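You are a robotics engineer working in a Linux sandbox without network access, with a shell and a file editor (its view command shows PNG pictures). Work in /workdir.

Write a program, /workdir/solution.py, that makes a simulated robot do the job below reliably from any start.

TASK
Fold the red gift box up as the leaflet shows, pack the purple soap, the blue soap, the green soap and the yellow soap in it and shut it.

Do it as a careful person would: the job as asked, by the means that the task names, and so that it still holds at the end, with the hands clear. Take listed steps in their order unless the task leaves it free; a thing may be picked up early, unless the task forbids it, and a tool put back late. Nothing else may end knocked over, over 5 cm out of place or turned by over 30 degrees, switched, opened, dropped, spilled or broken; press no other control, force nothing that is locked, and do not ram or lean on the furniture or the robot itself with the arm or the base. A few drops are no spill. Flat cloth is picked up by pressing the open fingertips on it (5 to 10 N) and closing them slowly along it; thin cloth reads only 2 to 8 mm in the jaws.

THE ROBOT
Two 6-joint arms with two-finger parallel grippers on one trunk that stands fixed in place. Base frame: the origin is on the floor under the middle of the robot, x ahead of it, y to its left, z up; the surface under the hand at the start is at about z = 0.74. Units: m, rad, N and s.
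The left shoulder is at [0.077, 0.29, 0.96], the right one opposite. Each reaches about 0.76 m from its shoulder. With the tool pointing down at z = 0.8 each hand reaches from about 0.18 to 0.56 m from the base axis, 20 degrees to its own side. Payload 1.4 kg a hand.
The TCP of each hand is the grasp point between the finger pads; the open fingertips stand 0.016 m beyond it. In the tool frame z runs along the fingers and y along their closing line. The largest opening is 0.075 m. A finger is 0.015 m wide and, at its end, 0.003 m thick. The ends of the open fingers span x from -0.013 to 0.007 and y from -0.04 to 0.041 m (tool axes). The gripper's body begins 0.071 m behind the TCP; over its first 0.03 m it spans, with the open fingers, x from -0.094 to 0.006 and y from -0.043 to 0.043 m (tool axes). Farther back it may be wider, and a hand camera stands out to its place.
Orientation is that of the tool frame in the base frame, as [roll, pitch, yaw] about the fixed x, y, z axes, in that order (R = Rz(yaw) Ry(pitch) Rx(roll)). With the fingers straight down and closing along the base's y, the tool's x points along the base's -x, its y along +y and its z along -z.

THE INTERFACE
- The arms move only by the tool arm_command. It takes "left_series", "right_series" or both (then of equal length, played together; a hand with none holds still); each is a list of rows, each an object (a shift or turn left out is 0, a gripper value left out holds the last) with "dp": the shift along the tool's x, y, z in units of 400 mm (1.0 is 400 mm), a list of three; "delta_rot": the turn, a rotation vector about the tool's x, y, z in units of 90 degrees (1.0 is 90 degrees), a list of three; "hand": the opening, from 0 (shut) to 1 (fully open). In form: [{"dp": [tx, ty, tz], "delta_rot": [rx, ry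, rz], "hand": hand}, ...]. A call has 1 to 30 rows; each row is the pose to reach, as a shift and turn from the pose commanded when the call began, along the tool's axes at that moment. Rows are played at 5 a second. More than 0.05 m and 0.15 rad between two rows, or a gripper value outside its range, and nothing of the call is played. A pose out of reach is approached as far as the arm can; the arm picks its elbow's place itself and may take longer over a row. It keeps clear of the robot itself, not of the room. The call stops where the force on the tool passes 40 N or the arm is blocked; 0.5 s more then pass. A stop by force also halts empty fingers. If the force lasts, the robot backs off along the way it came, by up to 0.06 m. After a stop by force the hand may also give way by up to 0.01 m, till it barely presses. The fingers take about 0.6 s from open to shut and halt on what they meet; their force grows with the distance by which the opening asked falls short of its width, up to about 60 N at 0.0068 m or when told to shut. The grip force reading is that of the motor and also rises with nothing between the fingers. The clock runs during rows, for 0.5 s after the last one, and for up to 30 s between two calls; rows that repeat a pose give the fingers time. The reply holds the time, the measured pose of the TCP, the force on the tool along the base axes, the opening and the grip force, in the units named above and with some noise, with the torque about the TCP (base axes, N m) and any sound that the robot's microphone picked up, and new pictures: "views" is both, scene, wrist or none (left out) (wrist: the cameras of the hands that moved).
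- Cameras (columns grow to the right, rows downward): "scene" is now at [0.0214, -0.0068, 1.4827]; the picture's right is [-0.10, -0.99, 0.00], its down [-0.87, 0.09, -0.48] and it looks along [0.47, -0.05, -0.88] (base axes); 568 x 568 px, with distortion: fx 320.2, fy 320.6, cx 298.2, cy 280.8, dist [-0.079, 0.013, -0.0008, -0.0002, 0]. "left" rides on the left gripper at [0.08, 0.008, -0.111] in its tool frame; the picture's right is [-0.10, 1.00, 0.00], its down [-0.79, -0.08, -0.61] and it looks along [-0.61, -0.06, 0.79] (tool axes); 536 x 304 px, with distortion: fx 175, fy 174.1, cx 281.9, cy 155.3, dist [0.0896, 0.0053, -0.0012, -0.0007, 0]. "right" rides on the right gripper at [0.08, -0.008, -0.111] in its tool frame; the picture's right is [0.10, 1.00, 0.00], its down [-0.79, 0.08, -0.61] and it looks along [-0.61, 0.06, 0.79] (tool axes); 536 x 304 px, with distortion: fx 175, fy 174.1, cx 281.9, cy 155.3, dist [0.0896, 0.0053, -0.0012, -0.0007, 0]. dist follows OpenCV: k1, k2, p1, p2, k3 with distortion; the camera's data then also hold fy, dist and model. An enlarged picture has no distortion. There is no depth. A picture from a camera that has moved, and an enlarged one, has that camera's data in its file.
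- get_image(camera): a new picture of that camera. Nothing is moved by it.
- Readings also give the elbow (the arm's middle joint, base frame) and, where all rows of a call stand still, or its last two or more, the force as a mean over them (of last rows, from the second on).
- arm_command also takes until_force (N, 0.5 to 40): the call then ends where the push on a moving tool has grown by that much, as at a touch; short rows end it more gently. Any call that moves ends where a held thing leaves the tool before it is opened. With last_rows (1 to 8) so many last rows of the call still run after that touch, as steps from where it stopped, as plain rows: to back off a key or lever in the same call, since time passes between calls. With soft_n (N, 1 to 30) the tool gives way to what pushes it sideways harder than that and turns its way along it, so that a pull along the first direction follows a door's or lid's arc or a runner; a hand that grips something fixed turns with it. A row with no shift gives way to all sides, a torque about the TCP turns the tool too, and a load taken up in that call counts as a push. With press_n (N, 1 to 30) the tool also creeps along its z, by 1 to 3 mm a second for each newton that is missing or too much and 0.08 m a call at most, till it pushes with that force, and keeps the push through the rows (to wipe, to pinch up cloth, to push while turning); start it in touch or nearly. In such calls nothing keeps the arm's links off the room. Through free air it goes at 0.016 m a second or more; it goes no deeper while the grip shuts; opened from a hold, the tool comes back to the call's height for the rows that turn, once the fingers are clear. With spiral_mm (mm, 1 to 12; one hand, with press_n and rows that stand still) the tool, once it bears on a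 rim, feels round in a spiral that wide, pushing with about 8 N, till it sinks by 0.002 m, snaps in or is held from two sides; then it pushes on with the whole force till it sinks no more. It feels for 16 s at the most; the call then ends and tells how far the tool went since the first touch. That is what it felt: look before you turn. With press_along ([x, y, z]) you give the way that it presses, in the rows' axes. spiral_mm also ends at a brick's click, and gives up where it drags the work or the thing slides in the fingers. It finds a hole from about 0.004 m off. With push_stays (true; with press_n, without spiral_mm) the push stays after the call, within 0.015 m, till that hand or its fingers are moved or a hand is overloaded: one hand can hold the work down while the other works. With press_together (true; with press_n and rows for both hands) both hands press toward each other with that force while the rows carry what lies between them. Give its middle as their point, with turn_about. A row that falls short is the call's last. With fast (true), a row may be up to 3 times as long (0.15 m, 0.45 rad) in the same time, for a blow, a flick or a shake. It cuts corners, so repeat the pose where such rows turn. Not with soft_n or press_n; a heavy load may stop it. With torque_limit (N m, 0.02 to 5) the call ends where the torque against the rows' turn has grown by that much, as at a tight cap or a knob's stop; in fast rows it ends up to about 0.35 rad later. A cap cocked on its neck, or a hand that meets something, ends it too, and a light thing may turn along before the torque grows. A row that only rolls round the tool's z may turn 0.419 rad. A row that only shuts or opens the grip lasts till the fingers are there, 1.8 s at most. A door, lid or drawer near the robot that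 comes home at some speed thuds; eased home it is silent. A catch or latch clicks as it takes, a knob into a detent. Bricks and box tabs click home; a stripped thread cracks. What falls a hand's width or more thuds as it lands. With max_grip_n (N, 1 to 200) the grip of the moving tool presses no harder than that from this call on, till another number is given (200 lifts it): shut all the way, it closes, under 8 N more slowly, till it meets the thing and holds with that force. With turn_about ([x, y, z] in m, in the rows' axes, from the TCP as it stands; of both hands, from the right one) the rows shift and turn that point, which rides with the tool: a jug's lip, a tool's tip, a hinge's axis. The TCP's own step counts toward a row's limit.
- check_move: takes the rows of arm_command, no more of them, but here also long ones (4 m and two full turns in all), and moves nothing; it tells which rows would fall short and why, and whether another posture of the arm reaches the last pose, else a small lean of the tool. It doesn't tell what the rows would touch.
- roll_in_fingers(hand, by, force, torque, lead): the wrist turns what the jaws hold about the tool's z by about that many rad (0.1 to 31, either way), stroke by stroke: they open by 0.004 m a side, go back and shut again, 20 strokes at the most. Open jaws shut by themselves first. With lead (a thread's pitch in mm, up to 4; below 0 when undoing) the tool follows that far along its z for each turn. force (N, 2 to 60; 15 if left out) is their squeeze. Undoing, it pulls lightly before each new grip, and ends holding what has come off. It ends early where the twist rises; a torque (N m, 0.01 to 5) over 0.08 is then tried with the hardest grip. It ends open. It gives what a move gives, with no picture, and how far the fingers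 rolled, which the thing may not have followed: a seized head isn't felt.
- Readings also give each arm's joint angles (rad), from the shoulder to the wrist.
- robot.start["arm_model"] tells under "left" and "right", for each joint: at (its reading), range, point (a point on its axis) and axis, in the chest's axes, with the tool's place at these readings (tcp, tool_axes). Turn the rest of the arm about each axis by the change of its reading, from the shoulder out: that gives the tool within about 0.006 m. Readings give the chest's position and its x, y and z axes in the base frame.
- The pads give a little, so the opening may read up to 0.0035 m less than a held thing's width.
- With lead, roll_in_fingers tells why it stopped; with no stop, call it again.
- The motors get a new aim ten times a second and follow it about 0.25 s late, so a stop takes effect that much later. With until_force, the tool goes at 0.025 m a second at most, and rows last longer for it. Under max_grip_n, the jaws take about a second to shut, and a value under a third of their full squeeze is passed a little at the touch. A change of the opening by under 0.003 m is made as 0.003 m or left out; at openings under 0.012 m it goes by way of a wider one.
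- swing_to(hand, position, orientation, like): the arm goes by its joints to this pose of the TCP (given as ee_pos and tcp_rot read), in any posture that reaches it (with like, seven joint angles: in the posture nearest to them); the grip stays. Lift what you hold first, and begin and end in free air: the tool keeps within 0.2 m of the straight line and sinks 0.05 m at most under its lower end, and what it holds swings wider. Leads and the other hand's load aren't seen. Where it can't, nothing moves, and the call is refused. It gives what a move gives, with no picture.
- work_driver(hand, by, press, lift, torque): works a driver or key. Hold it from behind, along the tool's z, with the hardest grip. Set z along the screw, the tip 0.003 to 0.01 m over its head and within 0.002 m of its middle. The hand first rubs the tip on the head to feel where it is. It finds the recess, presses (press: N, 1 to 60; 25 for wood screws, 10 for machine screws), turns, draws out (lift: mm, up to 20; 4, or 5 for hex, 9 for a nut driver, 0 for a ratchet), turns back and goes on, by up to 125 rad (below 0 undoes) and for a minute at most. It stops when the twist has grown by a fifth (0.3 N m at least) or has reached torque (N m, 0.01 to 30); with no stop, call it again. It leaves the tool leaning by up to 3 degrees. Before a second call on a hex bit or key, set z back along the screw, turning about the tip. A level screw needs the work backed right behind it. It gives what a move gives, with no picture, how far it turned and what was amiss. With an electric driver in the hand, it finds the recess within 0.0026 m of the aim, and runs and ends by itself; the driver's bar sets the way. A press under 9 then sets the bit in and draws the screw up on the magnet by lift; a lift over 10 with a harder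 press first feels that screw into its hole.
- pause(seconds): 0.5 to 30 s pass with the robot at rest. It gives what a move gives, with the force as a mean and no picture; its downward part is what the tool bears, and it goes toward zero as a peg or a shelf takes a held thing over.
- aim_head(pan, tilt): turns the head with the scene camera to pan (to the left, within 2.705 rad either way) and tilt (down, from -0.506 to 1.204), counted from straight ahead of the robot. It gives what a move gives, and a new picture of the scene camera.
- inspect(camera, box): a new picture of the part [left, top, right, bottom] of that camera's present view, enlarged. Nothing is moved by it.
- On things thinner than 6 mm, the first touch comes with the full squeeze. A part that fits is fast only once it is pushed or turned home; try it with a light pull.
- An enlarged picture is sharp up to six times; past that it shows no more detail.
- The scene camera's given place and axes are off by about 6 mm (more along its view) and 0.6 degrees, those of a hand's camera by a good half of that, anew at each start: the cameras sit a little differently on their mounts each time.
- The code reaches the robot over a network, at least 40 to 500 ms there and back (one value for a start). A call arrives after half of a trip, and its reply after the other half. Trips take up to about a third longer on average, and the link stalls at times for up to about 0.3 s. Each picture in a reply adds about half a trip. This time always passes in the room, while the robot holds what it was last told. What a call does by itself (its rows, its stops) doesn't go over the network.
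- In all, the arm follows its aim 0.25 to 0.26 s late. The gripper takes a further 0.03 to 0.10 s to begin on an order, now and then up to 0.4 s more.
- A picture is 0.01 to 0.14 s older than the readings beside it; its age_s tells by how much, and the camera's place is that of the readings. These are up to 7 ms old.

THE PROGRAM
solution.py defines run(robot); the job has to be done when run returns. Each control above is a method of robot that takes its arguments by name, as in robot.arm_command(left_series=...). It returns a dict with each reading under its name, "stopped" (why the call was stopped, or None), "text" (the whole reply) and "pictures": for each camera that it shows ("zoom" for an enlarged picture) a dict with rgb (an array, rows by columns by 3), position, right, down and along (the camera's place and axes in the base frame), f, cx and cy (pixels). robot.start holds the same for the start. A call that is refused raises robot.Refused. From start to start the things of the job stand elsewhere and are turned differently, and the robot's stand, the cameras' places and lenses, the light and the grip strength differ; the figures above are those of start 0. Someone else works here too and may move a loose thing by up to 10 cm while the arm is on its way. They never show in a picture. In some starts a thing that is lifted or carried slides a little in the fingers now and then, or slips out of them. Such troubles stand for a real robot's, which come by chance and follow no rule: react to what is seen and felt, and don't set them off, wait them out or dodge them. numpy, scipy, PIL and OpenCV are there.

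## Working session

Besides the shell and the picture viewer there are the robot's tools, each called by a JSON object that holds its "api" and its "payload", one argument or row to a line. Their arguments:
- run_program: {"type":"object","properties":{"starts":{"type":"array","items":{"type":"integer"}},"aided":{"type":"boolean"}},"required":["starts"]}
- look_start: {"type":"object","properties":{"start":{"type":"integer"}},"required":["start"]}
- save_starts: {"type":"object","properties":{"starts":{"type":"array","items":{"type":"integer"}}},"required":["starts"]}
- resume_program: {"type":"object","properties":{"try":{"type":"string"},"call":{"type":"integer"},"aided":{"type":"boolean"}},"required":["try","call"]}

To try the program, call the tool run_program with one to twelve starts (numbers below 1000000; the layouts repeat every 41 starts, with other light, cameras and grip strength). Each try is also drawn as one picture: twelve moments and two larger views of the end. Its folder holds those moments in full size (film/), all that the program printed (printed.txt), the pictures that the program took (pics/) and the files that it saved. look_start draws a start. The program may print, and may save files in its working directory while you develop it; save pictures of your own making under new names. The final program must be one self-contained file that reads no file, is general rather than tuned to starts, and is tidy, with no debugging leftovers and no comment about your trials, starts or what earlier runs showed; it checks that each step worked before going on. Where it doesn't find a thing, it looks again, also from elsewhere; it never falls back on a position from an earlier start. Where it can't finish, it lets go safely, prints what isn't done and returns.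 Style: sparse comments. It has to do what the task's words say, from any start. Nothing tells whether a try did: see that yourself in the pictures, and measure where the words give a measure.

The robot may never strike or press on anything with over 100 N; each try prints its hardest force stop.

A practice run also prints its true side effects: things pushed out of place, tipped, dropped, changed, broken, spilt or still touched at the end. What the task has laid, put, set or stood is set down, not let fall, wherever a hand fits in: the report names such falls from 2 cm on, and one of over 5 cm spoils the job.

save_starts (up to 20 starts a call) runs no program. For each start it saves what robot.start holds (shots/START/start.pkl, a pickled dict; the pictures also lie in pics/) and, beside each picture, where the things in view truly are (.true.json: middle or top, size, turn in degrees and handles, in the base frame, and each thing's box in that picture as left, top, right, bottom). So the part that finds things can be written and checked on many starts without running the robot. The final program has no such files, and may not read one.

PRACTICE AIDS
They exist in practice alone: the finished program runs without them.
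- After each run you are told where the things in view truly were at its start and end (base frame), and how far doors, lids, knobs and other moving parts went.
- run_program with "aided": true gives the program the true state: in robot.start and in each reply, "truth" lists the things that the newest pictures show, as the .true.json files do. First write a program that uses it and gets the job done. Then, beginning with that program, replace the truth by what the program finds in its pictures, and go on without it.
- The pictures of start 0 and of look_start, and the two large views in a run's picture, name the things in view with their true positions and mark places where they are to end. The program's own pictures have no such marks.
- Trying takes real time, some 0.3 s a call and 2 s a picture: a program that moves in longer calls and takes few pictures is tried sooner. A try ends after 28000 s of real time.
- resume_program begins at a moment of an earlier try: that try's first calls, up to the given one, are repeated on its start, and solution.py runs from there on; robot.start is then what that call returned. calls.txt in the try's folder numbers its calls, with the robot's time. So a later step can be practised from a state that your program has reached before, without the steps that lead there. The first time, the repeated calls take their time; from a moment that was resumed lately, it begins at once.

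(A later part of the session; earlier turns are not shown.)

View /workdir/pics/m.png

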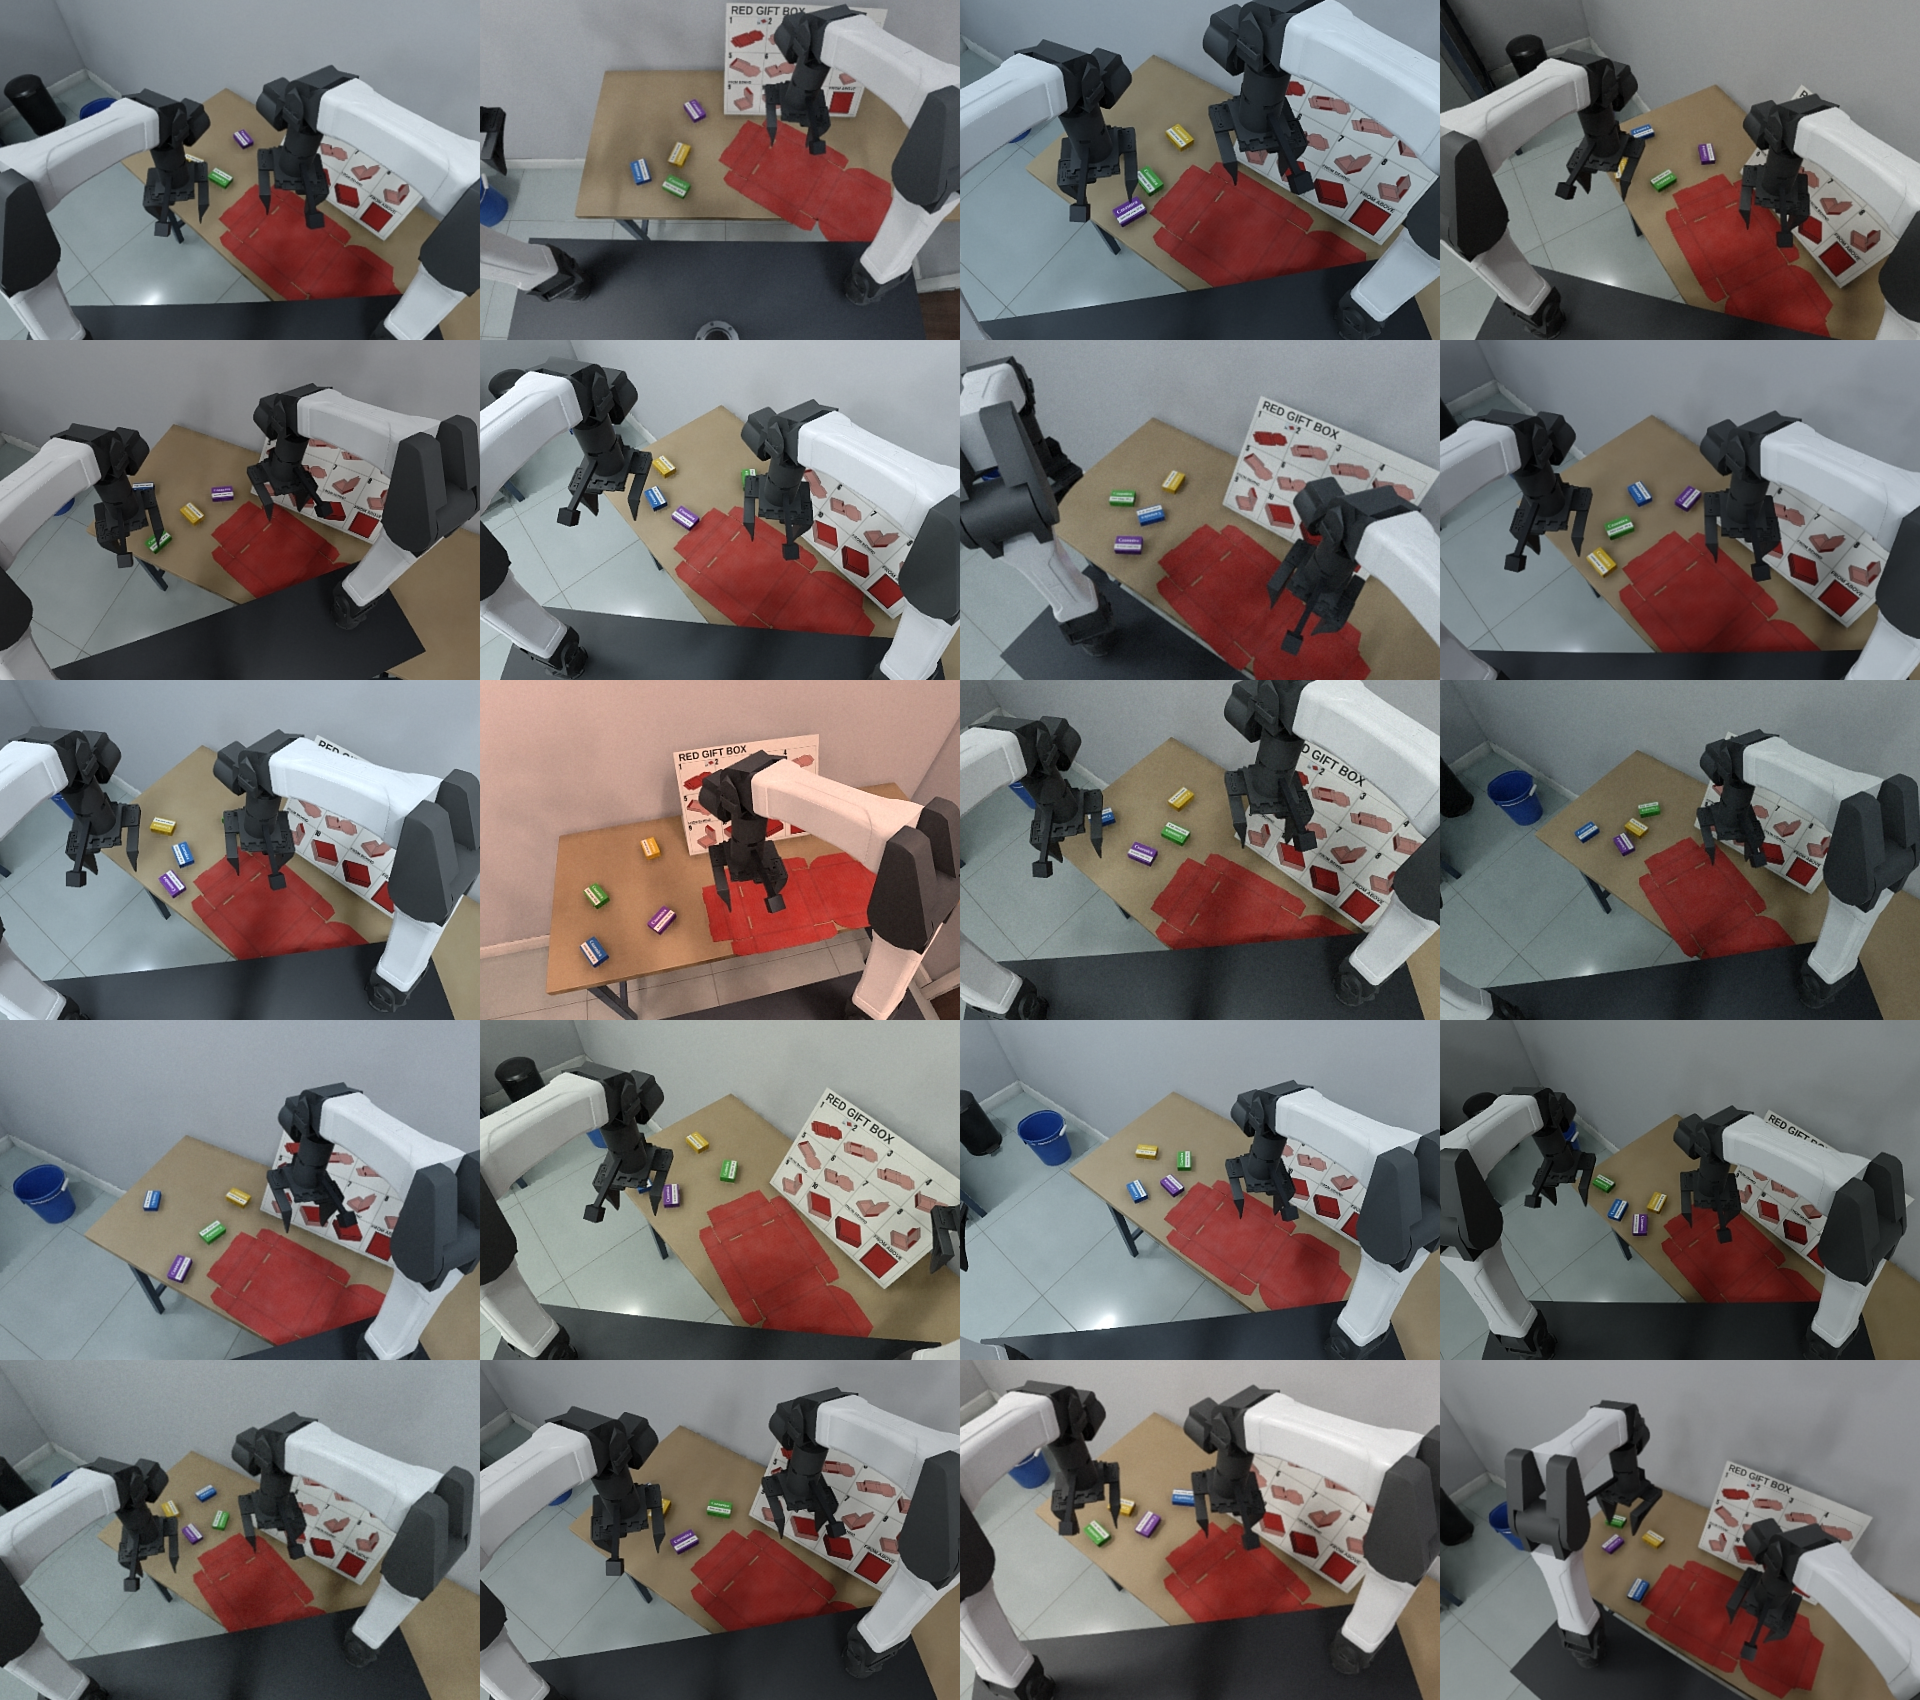

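```bash
cd /workdir; cat > solution.py <<'EOF'
import numpy as np, json
def run(robot):
    print(json.dumps(robot.start.get('truth'), default=str)[:300])
    r = robot.swing_to(hand='right', position=[0.25,-0.55,1.0], orientation=[3.14,0,3.14-0.5]); print(r['text'])
    r = robot.swing_to(hand='left', position=[0.25,0.55,1.0], orientation=[3.14,0,3.14+0.5]); print(r['text'])
    r = robot.get_image(camera='scene'); print(r['text'])
    r = robot.inspect(camera='scene', box=[305,140,465,260]); print(r['text'])
    for j in range(2):
      for i in range(2):
        r = robot.inspect(camera='scene', box=[310+i*70,150+j*45,390+i*70,205+j*45])
    r = robot.inspect(camera='scene', box=[290,240,500,370])
    r = robot.inspect(camera='scene', box=[290,250,400,360])
    r = robot.inspect(camera='scene', box=[380,250,490,360])
    print(json.dumps(r.get('truth'), default=str))
EOF
```

```text
(no output)
```

{"api": "run_program", "payload": {
  "starts": [19],
  "aided": true
}}

```text
start 19: the program ran to its end; ended at 4 s after 11 calls; force stops 0; side effects: none; picture: runs/005_start19/film.png
truly, at the start (base frame, m): red gift box middle [0.381, -0.195, 0.741], turned 174.0 degrees; soap middle [0.319, 0.068, 0.75], turned 77.0 degrees; red gift box inside top [0.381, -0.197, 0.743], turned 174.0 degrees; soap middle [0.372, 0.214, 0.75], turned 25.0 degrees; soap middle [0.427, 0.116, 0.75], turned -137.0 degrees; soap middle [0.588, 0.078, 0.75], turned -52.0 degrees; red gift box right side middle [0.266, -0.182, 0.741], turned to 0.0 degrees (shut 90.0, open 0.0); red gift box right front ear middle [0.278, -0.071, 0.741], turned to -0.0 degrees (shut 90.0, open 0.0); red gift box front wall middle [0.393, -0.085, 0.741], turned to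 -0.0 degrees (shut 90.0, open 0.0); red gift box wall top middle [0.396, -0.058, 0.741], turned to -0.0 degrees (shut 90.0, open 0.0); red gift box inner wall middle [0.399, -0.031, 0.741], turned to 0.0 degrees (shut 90.0, open 0.0); red gift box right back ear middle [0.254, -0.292, 0.741], turned to 0.0 degrees (shut 90.0, open 0.0); red gift box back wall middle [0.369, -0.305, 0.741], turned to -0.0 degrees (shut 90.0, open 0.0); red gift box left side middle [0.496, -0.208, 0.741], turned to 0.0 degrees (shut 90.0, open 0.0); red gift box left front ear middle [0.508, -0.096, 0.741], turned to -0.0 degrees (shut 90.0, open 0.0); red gift box left back ear middle [0.484, -0.317, 0.741], turned to 0.0 degrees (shut 90.0, open 0.0)
truly, at the end (base frame, m): red gift box middle [0.381, -0.195, 0.741], turned 174.0 degrees; soap middle [0.319, 0.068, 0.75], turned 77.0 degrees; red gift box inside top [0.381, -0.197, 0.743], turned 174.0 degrees; soap middle [0.372, 0.214, 0.75], turned 25.0 degrees; soap middle [0.427, 0.116, 0.75], turned -137.0 degrees; soap middle [0.588, 0.078, 0.75], turned -52.0 degrees; red gift box lid flap middle [0.346, -0.51, 0.741], turned to 0.0 degrees (shut 90.0, open 0.0); red gift box right lid wing middle [0.252, -0.402, 0.741], turned to 0.0 degrees (shut 90.0, open 0.0); red gift box lid middle [0.357, -0.41, 0.741], turned to 0.0 degrees (shut 90.0, open 0.0); red gift box left lid wing middle [0.462, -0.425, 0.741], turned to 0.0 degrees (shut 90.0, open 0.0); red gift box right back ear middle [0.254, -0.292, 0.741], turned to 0.0 degrees (shut 90.0, open 0.0); red gift box back wall middle [0.369, -0.305, 0.741], turned to -0.0 degrees (shut 90.0, open 0.0); red gift box left back ear middle [0.484, -0.317, 0.741], turned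 to 0.0 degrees (shut 90.0, open 0.0)
truly, parts that move: red gift box right side turns from 90 (shut) to 0 (open) degrees: 0 at the start, 0 to 0 on the way, 0 at the end; red gift box right front ear turns from 90 (shut) to 0 (open) degrees: -0 at the start, -0 to -0 on the way, -0 at the end; red gift box front wall turns from 90 (shut) to 0 (open) degrees: -0 at the start, -0 to -0 on the way, -0 at the end; red gift box wall top turns from 90 (shut) to 0 (open) degrees: -0 at the start, -0 to -0 on the way, -0 at the end; red gift box inner wall turns from 90 (shut) to 0 (open) degrees: 0 at the start, 0 to 0 on the way, 0 at the end; red gift box right back ear turns from 90 (shut) to 0 (open) degrees: 0 at the start, 0 to 0 on the way, 0 at the end; red gift box back wall turns from 90 (shut) to 0 (open) degrees: -0 at the start, -0 to -0 on the way, -0 at the end; red gift box left side turns from 90 (shut) to 0 (open) degrees: 0 at the start, 0 to 0 on the way, 0 at the end
9, -0.3801, 1.2102]
chest position: [0.0001, -0.0, 0.96]
chest axes: [[1.0, 0.0002, 0.0], [-0.0002, 1.0, 0.0], [0.0, 0.0, 1.0]]
head pan, tilt: [0.01, 1.052]
taken
3.35 times; it has an f, cx and cy of its own
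[{"name": "red gift box", "centre": [0.381, -0.195, 0.741], "size": [0.183, 0.173, 0.003], "yaw": 174.0, "tilt": 0, "foot_top_z": [0.74, 0.743]}, {"name": "soap", "centre": [0.319, 0.068, 0.75], "size": [0.068, 0.044, 0.021], "yaw": 77.0, "tilt": 0, "foot_top_z": [0.74, 0.761]}, {"name": "red gift box inside", "top": [0.381, -0.197, 0.743], "size": [0.156, 0.136], "yaw": 174.0}, {"name": "soap", "centre": [0.372, 0.214, 0.75], "size": [0.068, 0.044, 0.021], "yaw": 25.0, "tilt": 0, "foot_top_z": [0.74, 0.761]}, {"name": "soap", "centre": [0.427, 0.116, 0.75], "size": [0.068, 0.044, 0.021], "yaw": -137.0, "tilt": 0, "foot_top_z": [0.74, 0.761]}, {"name": "soap", "centre": [0.588, 0.078, 0.75], "size": [0.068, 0.044, 0.021], "yaw": -52.0, "tilt": 0, "foot_top_z": [0.74, 0.761]}, {"name": "red gift box lid flap", "centre": [0.346, -0.51, 0.741], "handles": [[0.345, -0.523, 0.741]], "moves": "turns", "axis": [-0.99, 0.11, 0.0], "pivot": [0.348, -0.491, 0.741], "now": 0.0, "shut_open": [90.0, 0.0]}, {"name": "red gift box right lid wing", "centre": [0.252, -0.402, 0.741], "handles": [[0.237, -0.411, 0.741]], "moves": "turns", "axis": [0.11, 0.99, 0.0], "pivot": [0.271, -0.401, 0.741], "now": 0.0, "shut_open": [90.0, 0.0]}, {"name": "red gift box lid", "centre": [0.357, -0.41, 0.741], "moves": "turns", "axis": [-0.99, 0.11, 0.0], "pivot": [0.366, -0.329, 0.741], "now": 0.0, "shut_open": [90.0, 0.0]}, {"name": "red gift box left lid wing", "centre": [0.462, -0.425, 0.741], "handles": [[0.474, -0.437, 0.741]], "moves": "turns", "axis": [-0.11, -0.99, 0.0], "pivot": [0.444, -0.419, 0.741], "now": 0.0, "shut_open": [90.0, 0.0]}, {"name": "red gift box right back ear", "centre": [0.254, -0.292, 0.741], "handles": [[0.256, -0.313, 0.741]], "moves": "turns", "axis": [-0.99, 0.11, 0.0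], "pivot": [0.256, -0.265, 0.741], "now": 0.0, "shut_open": [90.0, 0.0]}, {"name": "red gift box back wall", "centre": [0.369, -0.305, 0.741], "moves": "turns", "axis": [-0.99, 0.11, 0.0], "pivot": [0.371, -0.281, 0.741], "now": -0.0, "shut_open": [90.0, 0.0]}, {"name": "red gift box left back ear", "centre": [0.484, -0.317, 0.741], "handles": [[0.472, -0.336, 0.741]], "moves": "turns", "axis": [-0.99, 0.11, 0.0], "pivot": [0.487, -0.29, 0.741], "now": 0.0, "shut_open": [90.0, 0.0]}]
```

```bash
cd /workdir/runs/005_start19; ls . pics film; cat calls.txt; head -60 printed.txt
```

```text
.:
calls.txt
film
film.png
pics
printed.txt
solution.py

film:
00_0s.png
01_0s.png
02_0s.png
03_3s.png
04_3s.png
05_3s.png
06_3s.png
07_3s.png
08_3s.png
09_4s.png
10_4s.png
11_4s.png

pics:
000_left.json
000_left.png
000_right.json
000_right.png
000_scene.json
000_scene.png
003_scene.json
003_scene.png
004_zoom.json
004_zoom.png
005_zoom.json
005_zoom.png
006_zoom.json
006_zoom.png
007_zoom.json
007_zoom.png
008_zoom.json
008_zoom.png
009_zoom.json
009_zoom.png
010_zoom.json
010_zoom.png
011_zoom.json
011_zoom.png
1 1.7 s swing_to
2 3.4 s swing_to
3 3.4 s get_image
4 3.5 s inspect
5 3.7 s inspect
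6 3.8 s inspect
7 3.9 s inspect
8 4.0 s inspect
9 4.2 s inspect
10 4.3 s inspect
11 4.4 s inspect
[{"name": "red gift box", "centre": [0.381, -0.195, 0.741], "size": [0.183, 0.173, 0.003], "yaw": 174.0, "tilt": 0, "foot_top_z": [0.74, 0.743]}, {"name": "soap", "centre": [0.319, 0.068, 0.75], "size": [0.068, 0.044, 0.021], "yaw": 77.0, "tilt": 0, "foot_top_z": [0.74, 0.761]}, {"name": "red gift b
clock: 1.7
left_ee_pos: [0.3018, 0.142, 1.0241]
left_tcp_rot: [-3.136, 0.0, 3.138]
left_force: [-0.1, 0.8, 0.4]
left_wrist_torque: [0.0, -0.02, 0.02]
left_opening: 0.075
left_grip_force: 0.1
left_joint angles: [0.503, 0.222, 0.0, 1.403, 1.515, 1.566, 0.499]
left_elbow: [0.1291, 0.2619, 1.2182]
right_ee_pos: [0.25, -0.551, 1.0005]
right_tcp_rot: [3.142, 0.004, 2.637]
right_force: [-2.1, 2.3, -0.6]
right_wrist_torque: [0.0, 0.01, -0.07]
right_opening: 0.075
right_grip_force: 0.0
right_joint angles: [-0.873, 0.325, 0.0, 1.365, 1.449, 1.571, -0.368]
right_elbow: [0.1269, -0.3801, 1.2102]
chest position: [0.0001, -0.0, 0.96]
chest axes: [[1.0, -0.0002, 0.0], [0.0002, 1.0, 0.0], [0.0, 0.0, 1.0]]
head pan, tilt: [0.01, 1.052]
clock: 3.4
left_ee_pos: [0.2492, 0.5503, 0.9995]
left_tcp_rot: [3.138, 0.001, -2.646]
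left_force: [1.6, 2.5, 2.2]
left_wrist_torque: [0.06, 0.01, 0.05]
left_opening: 0.075
left_grip_force: 0.1
left_joint angles: [-0.869, 0.321, 0.0, 1.374, 1.445, 1.574, -0.375]
left_elbow: [0.1271, 0.3793, 1.211]
right_ee_pos: [0.2501, -0.5507, 1.0006]
right_tcp_rot: [-3.14, 0.004, 2.637]
right_force: [-1.4, 2.1, -0.7]
right_wrist_torque: [-0.04, 0.02, -0.04]
right_opening: 0.075
right_grip_force: 0.0
right_joint angles: [-0.873, 0.325, 0.0, 1.365, 1.45, 1.571, -0.368]
right_elbow: [0.1269, -0.3801, 1.2102]
chest position: [0.0001, -0.0, 0.96]
chest axes: [[1.0, 0.0002, 0.0], [-0.0002, 1.0, 0.0], [0.0, 0.0, 1.0]]
head pan, tilt: [0.01, 1.052]
taken
3.35 times; it has an f, cx and cy of its own
[{"name": "red gift box", "centre": [0.381, -0.195, 0.741], "size": [0.183, 0.173, 0.003], "yaw": 174.0, "tilt": 0, "foot_top_z": [0.74, 0.743]}, {"name": "soap", "centre": [0.319, 0.068, 0.75], "size": [0.068, 0.044, 0.021], "yaw": 77.0, "tilt": 0, "foot_top_z": [0.74, 0.761]}, {"name": "red gift box inside", "top": [0.381, -0.197, 0.743], "size": [0.156, 0.136], "yaw": 174.0}, {"name": "soap", "centre": [0.372, 0.214, 0.75], "size": [0.068, 0.044, 0.021], "yaw": 25.0, "tilt": 0, "foot_top_z": [0.74, 0.761]}, {"name": "soap", "centre": [0.427, 0.116, 0.75], "size": [0.068, 0.044, 0.021], "yaw": -137.0, "tilt": 0, "foot_top_z": [0.74, 0.761]}, {"name": "soap", "centre": [0.588, 0.078, 0.75], "size": [0.068, 0.044, 0.021], "yaw": -52.0, "tilt": 0, "foot_top_z": [0.74, 0.761]}, {"name": "red gift box lid flap", "centre": [0.346, -0.51, 0.741], "handles": [[0.345, -0.523, 0.741]], "moves": "turns", "axis": [-0.99, 0.11, 0.0], "pivot": [0.348, -0.491, 0.741], "now": 0.0, "shut_open": [90.0, 0.0]}, {"name": "red gift box right lid wing", "centre": [0.252, -0.402, 0.741], "handles": [[0.237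, -0.411, 0.741]], "moves": "turns", "axis": [0.11, 0.99, 0.0], "pivot": [0.271, -0.401, 0.741], "now": 0.0, "shut_open": [90.0, 0.0]}, {"name": "red gift box lid", "centre": [0.357, -0.41, 0.741], "moves": "turns", "axis": [-0.99, 0.11, 0.0], "pivot": [0.366, -0.329, 0.741], "now": 0.0, "shut_open": [90.0, 0.0]}, {"name": "red gift box left lid wing", "centre": [0.462, -0.425, 0.741], "handles": [[0.474, -0.437, 0.741]], "moves": "turns", "axis": [-0.11, -0.99, 0.0], "pivot": [0.444, -0.419, 0.741], "now": 0.0, "shut_open": [90.0, 0.0]}, {"name": "red gift box right back ear", "centre": [0.254, -0.292, 0.741], "handles": [[0.256, -0.313, 0.741]], "moves": "turns", "axis": [-0.99, 0.11, 0.0], "pivot": [0.256, -0.265, 0.741], "now": 0.0, "shut_open": [90.0, 0.0]}, {"name": "red gift box back wall", "centre": [0.369, -0.305, 0.741], "moves": "turns", "axis": [-0.99, 0.11, 0.0], "pivot": [0.371, -0.281, 0.741], "now": -0.0, "shut_open": [90.0, 0.0]}, {"name": "red gift box left back ear", "centre": [0.484, -0.317, 0.741], "handles": [[0.472, -0.336, 0.741]], "moves": "turns", "axis": [-0.99, 0.11, 0.0], "pivot": [0.487, -0.29, 0.741], "now": 0.0, "shut_open": [90.0, 0.0]}]
```

View /workdir/runs/005_start19/film.png

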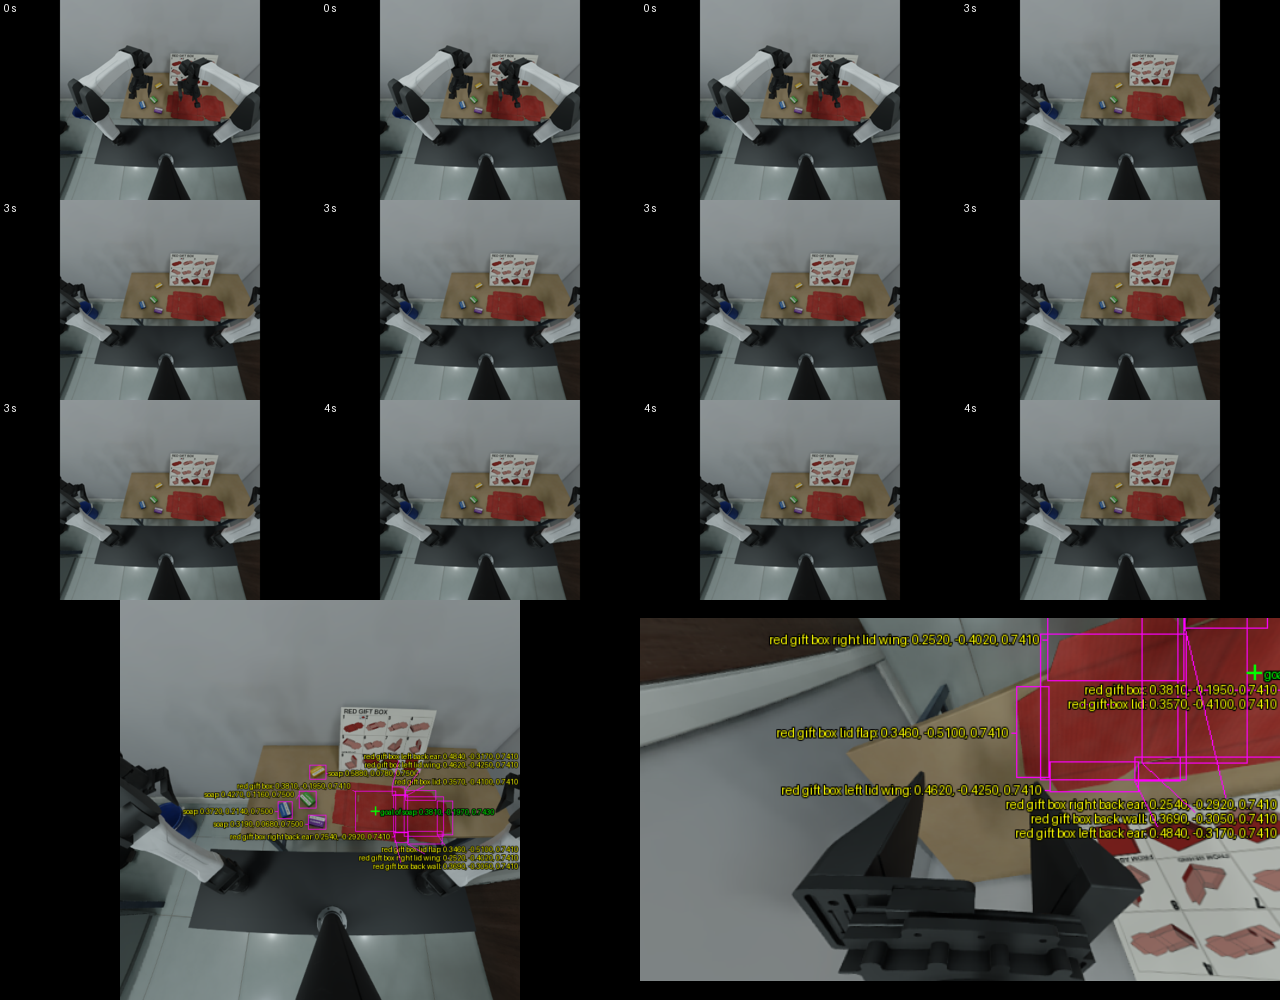

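View /workdir/runs/005_start19/pics/004_zoom.png

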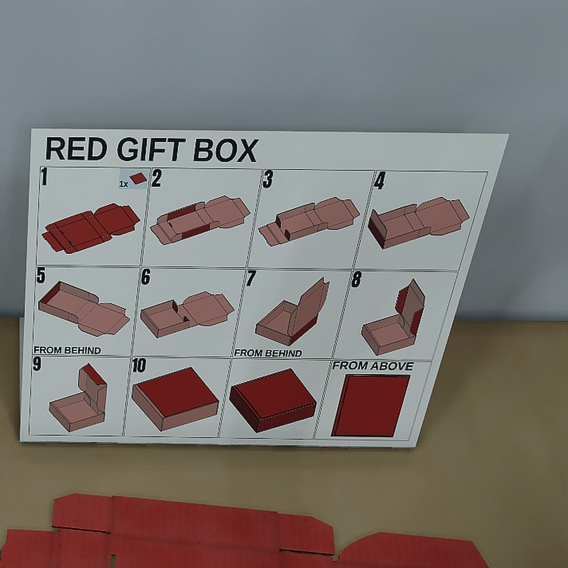

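```bash
cd /workdir/runs/005_start19/pics; python3 -c "
import cv2,numpy as np
ims=[cv2.imread(f'00{i}_zoom.png') for i in range(5,9)]
print([i.shape for i in ims])
m=np.vstack([np.hstack(ims[i*2:i*2+2]) for i in range(2)])
cv2.imwrite('/workdir/pics/m.png',cv2.resize(m,None,fx=1.5,fy=1.5,interpolation=cv2.INTER_CUBIC))
"; cat 005_zoom.json
```

```text
[(568, 568, 3), (568, 568, 3), (568, 568, 3), (568, 568, 3)]
{"position": [0.0232, 0.0007, 1.4842], "right": [0.0105, -0.9999, 0.0], "down": [-0.8683, -0.0091, -0.496], "along": [0.496, 0.0052, -0.8683], "f": 1793.9, "cx": -81.6, "cy": 1007.2, "age_s": 0.04}
```

View /workdir/pics/m.png

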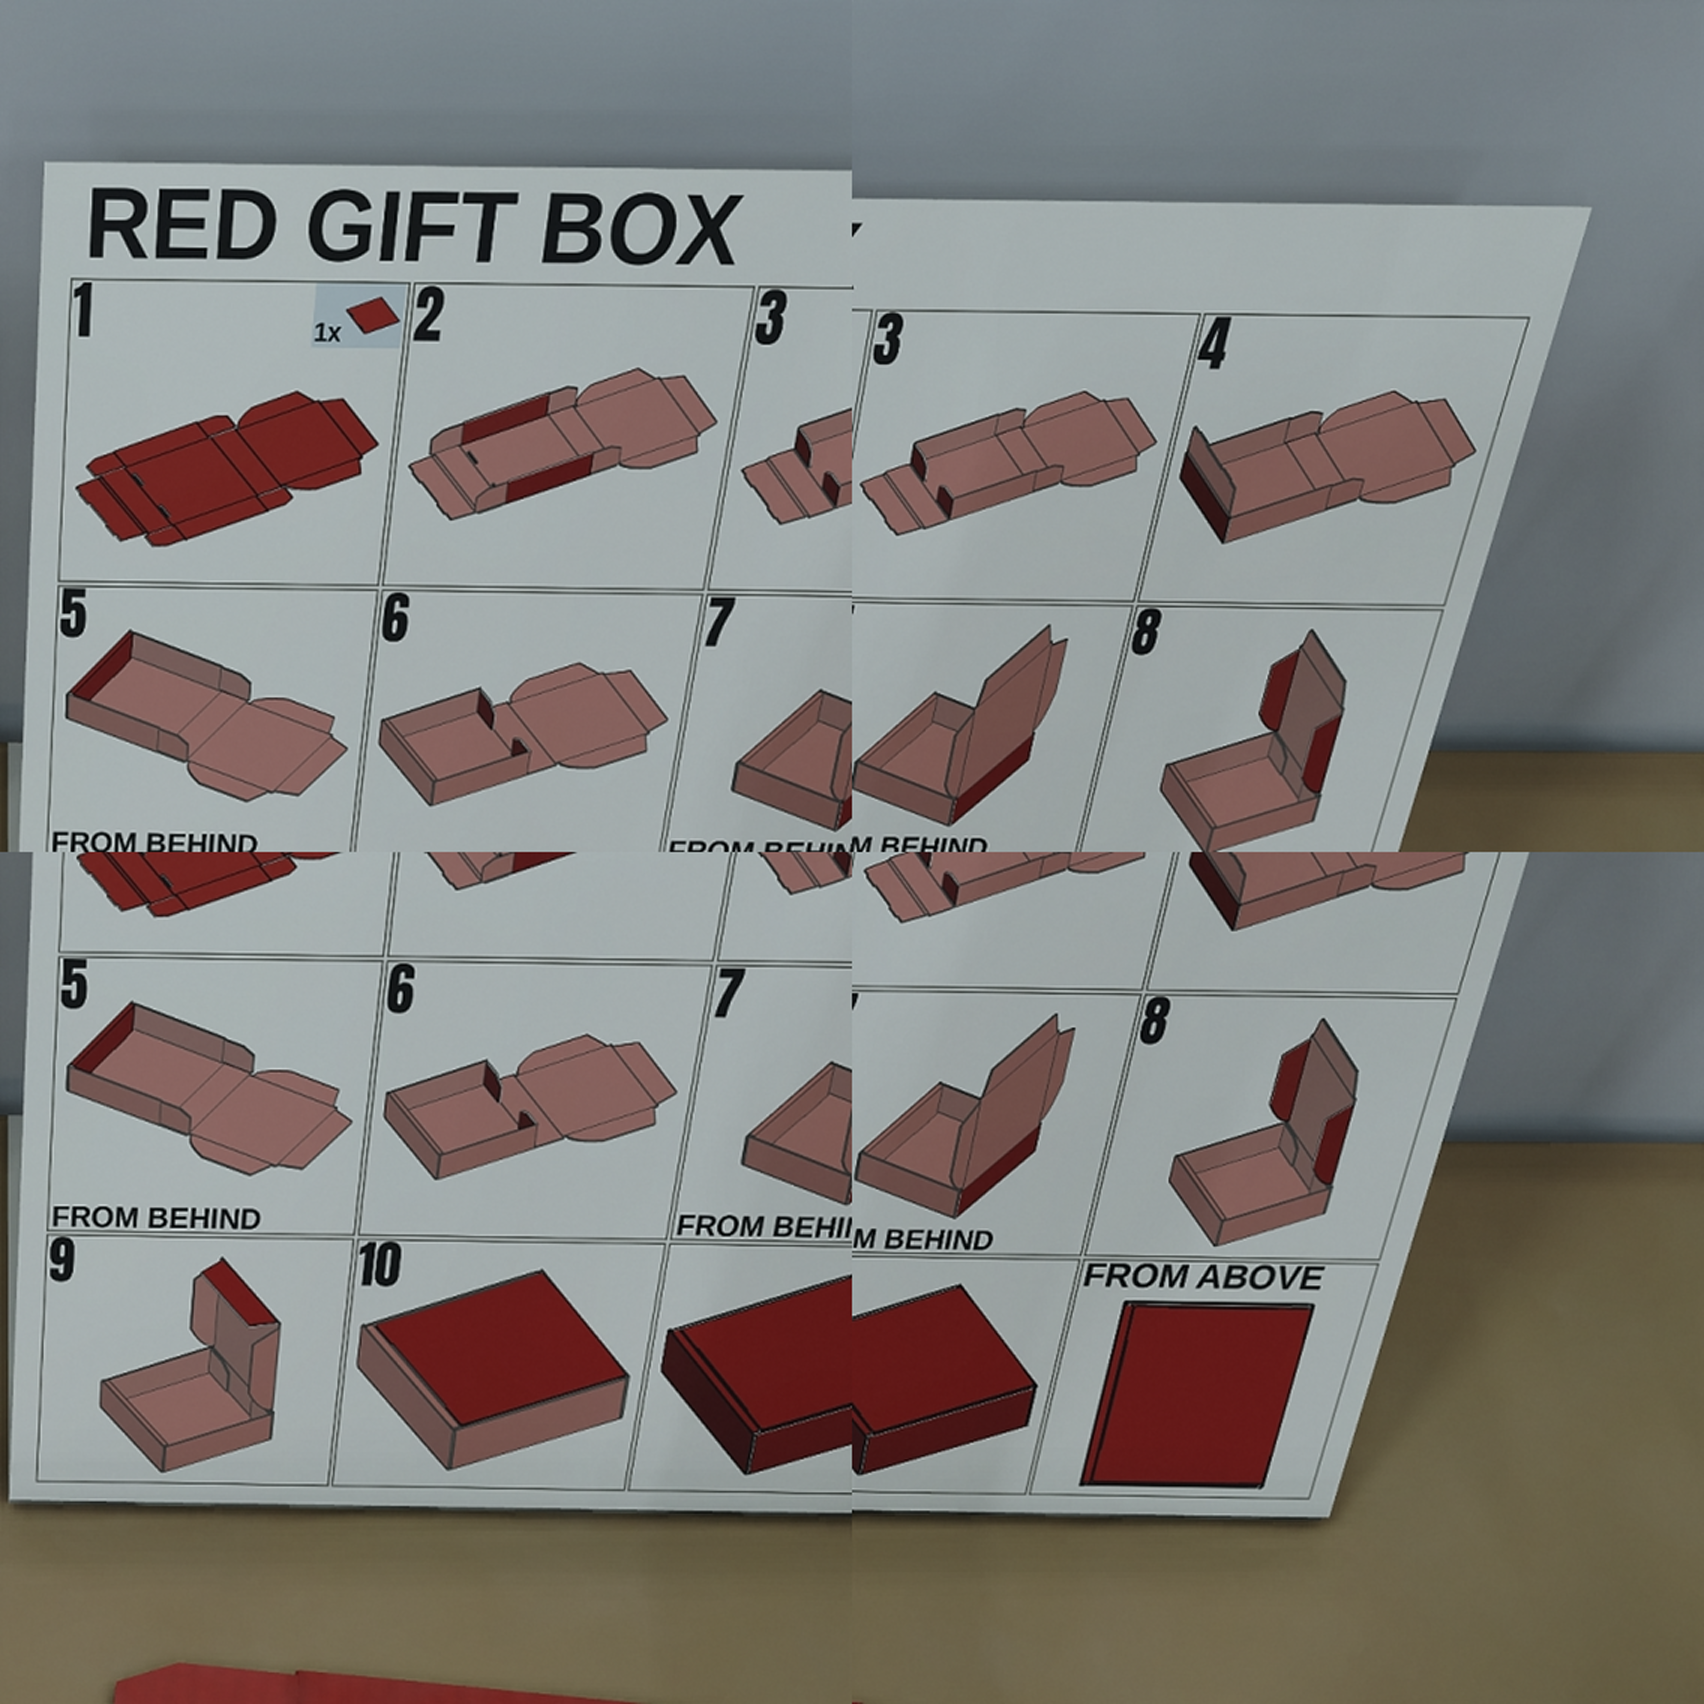

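View /workdir/runs/005_start19/pics/009_zoom.png

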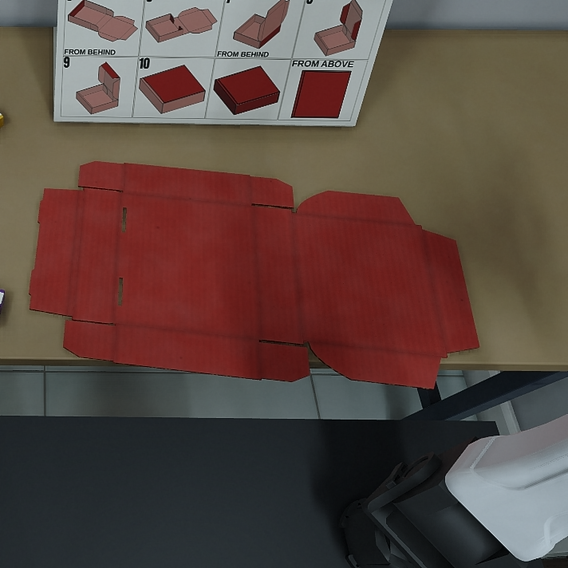

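```bash
cd /workdir
mkdir -p dev; cat > dev/u.py <<'EOF'
import json,cv2,numpy as np
def load(p):
    c=json.load(open(p+'.json')); c={k:(np.array(v) if isinstance(v,list) else v) for k,v in c.items()}
    c['rgb']=cv2.imread(p+'.png')[:,:,::-1].copy(); return c
def project(c,P):
    d=np.asarray(P,float)-c['position']
    z=d@c['along']; x=d@c['right']/z; y=d@c['down']/z
    if c.get('dist') is not None:
        k1,k2,p1,p2,k3=c['dist']; r2=x*x+y*y; s=1+k1*r2+k2*r2*r2+k3*r2**3
        x,y=x*s+2*p1*x*y+p2*(r2+2*x*x), y*s+p1*(r2+2*y*y)+2*p2*x*y
    return np.stack([c['f']*x+c['cx'],c.get('fy',c['f'])*y+c['cy']],-1)
EOF
cd dev; python3 -c "
from u import *
c=load('../runs/005_start19/pics/009_zoom')
a=np.radians(173.7); ex=np.array([np.cos(a),np.sin(a),0]); ey=np.array([-np.sin(a),np.cos(a),0])
s=3000
Y,X=np.meshgrid(np.arange(-0.22,0.37,1/s),np.arange(-0.17,0.17,1/s))
P=np.array([0.381,-0.195,0.743])+X[...,None]*ex+Y[...,None]*ey
uv=project(c,P).astype(np.float32)
im=cv2.remap(c['rgb'],uv[...,0],uv[...,1],cv2.INTER_CUBIC)[:,:,::-1].copy()
im=cv2.convertScaleAbs(im,alpha=1.7)
for y in np.arange(-0.22,0.37,0.02):
  for x in np.arange(-0.16,0.17,0.02):
    cv2.circle(im,(int((y+0.22)*s),int((x+0.17)*s)),2,(255,255,255),-1)
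  cv2.putText(im,'%d'%round(y*1000),(int((y+0.22)*s)-10,15),0,0.5,(255,255,255))
for x in np.arange(-0.16,0.17,0.02): cv2.putText(im,'%d'%round(x*1000),(0,int((x+0.17)*s)),0,0.5,(255,255,255))
cv2.imwrite('../pics/m.png',im)
"
python3 -c "
import json,numpy as np,collections
A=collections.defaultdict(list)
for i in range(43):
    T={}
    for c in ['scene','left','right']:
        for t in json.load(open(f'../shots/{i}/pics/000_{c}.true.json'))['things']: T[t['name']]=t
    c=np.array(T['red gift box']['centre'])
    # refine yaw
    a=np.radians(T['red gift box']['yaw'])
    for n in ['red gift box lid flap','red gift box lid','red gift box inner wall']:
        if n in T:
            d=np.array(T[n]['centre'])-c
            if 'inner' in n: d=-d
            a=np.arctan2(d[1],d[0])-np.pi/2; break
    R=np.array([[np.cos(a),np.sin(a),0],[-np.sin(a),np.cos(a),0],[0,0,1]])
    for n,t in T.items():
        if 'pivot' in t:
            A[n].append(np.r_[R@(np.array(t['pivot'])-c),R@(np.array(t['centre'])-c),R@np.array(t['axis']), R@(np.array(t.get('handles',[c])[0])-c)])
        if 'leaflet' in n: print(i,t['centre'],t['size'],t['yaw'],t['tilt'],t['foot_top_z'],np.round(R@(np.array(t['centre'])-c),3),round(np.degrees(a)))
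np.set_printoptions(suppress=True,linewidth=200)
for n,v in A.items(): print(n[13:].ljust(16),len(v),np.round(np.mean(v,0)*1000,1)[[0,1,3,4,6,7,9,10]])
"
```

```text
1 [0.478, -0.348, 0.875] [0.42, 0.183, 0.27] -135.0 0 [0.74, 1.01] [-0.262  0.034  0.134] 126
7 [0.44, -0.32, 0.875] [0.42, 0.183, 0.27] -136.0 0 [0.74, 1.01] [-0.233  0.01   0.134] -225
10 [0.518, -0.314, 0.875] [0.42, 0.183, 0.27] -135.0 0 [0.74, 1.01] [-0.264 -0.124  0.134] -247
11 [0.479, -0.423, 0.875] [0.42, 0.183, 0.27] -135.0 0 [0.74, 1.01] [-0.305  0.019  0.134] -232
13 [0.434, -0.402, 0.875] [0.42, 0.183, 0.27] -135.0 0 [0.74, 1.01] [-0.285  0.105  0.134] -213
14 [0.432, -0.467, 0.875] [0.42, 0.183, 0.27] -135.0 0 [0.74, 1.01] [-0.295  0.102  0.134] -217
16 [0.467, -0.432, 0.875] [0.42, 0.183, 0.27] -135.0 0 [0.74, 1.01] [-0.248 -0.124  0.134] -258
22 [0.432, -0.396, 0.875] [0.42, 0.183, 0.27] -135.0 0 [0.74, 1.01] [-0.255  0.085  0.134] -225
23 [0.526, -0.239, 0.875] [0.42, 0.183, 0.27] -135.0 0 [0.74, 1.01] [-0.243  0.035  0.134] -230
24 [0.434, -0.467, 0.875] [0.42, 0.183, 0.27] -137.0 0 [0.74, 1.01] [-0.258 -0.025  0.134] -243
27 [0.452, -0.313, 0.875] [0.42, 0.183, 0.27] -135.0 0 [0.74, 1.01] [-0.29   0.059  0.134] -229
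30 [0.402, -0.357, 0.875] [0.42, 0.183, 0.27] -136.0 0 [0.74, 1.01] [-0.266  0.107  0.134] -217
31 [0.538, -0.361, 0.875] [0.42, 0.183, 0.27] -135.0 0 [0.74, 1.01] [-0.28  -0.051  0.134] -245
32 [0.503, -0.467, 0.875] [0.42, 0.183, 0.27] -135.0 0 [0.74, 1.01] [-0.291  0.018  0.134] -229
33 [0.522, -0.311, 0.875] [0.42, 0.183, 0.27] -136.0 0 [0.74, 1.01] [-0.258 -0.008  0.134] -238
37 [0.432, -0.396, 0.875] [0.42, 0.183, 0.27] -135.0 0 [0.74, 1.01] [-0.272  0.01   0.134] -232
38 [0.432, -0.326, 0.875] [0.42, 0.183, 0.27] -135.0 0 [0.74, 1.01] [-0.253 -0.022  0.134] -235
40 [0.467, -0.432, 0.875] [0.42, 0.183, 0.27] -135.0 0 [0.74, 1.01] [-0.266 -0.111  0.134] -255
42 [0.478, -0.348, 0.875] [0.42, 0.183, 0.27] -135.0 0 [0.74, 1.01] [-0.262  0.035  0.134] -234
right side       42 [  91.4   -0.   115.5   -0.    -1.  -999.5    0.     0. ]
right back ear   26 [116.2  83.2 115.4 110.2 999.3  -1.4 111.2 130.6]
right front ear  36 [ 116.2  -83.1  115.4 -112.4 -999.4    0.5  111.1 -135.3]
back wall        43 [ -0.1  86.6  -0.1 110.8 999.5  -0.9   0.    0. ]
right lid wing   10 [  86.9  216.3  105.7  219.3   -2.1 -998.5  119.   230.1]
front wall       42 [  -0.1  -86.6   -0.1 -110.8 -999.4    0.7    0.     0. ]
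inner wall       29 [  -0.1 -141.4   -0.2 -165.1 -999.6    0.5   -0.1 -180.7]
wall top         39 [  -0.1 -134.6   -0.  -138.2 -999.5    0.6    0.     0. ]
lid              20 [  0.  134.5  -0.  216.  999.3  -2.1   0.    0. ]
left side        41 [ -91.7   -0.  -115.8   -0.1    1.   999.5    0.     0. ]
left back ear    41 [-116.3   83.2 -115.6  110.2  999.6   -0.8 -105.9  130.6]
left front ear   32 [-116.3  -83.2 -115.6 -112.5 -999.8    0.7 -105.8 -135.2]
left lid wing    6 [ -87.2  216.4 -105.4  219.3    1.   999.  -118.9  230.3]
lid flap         4 [ -0.1 297.7   0.  317.  998.9  -1.2  -0.  329.7]
```

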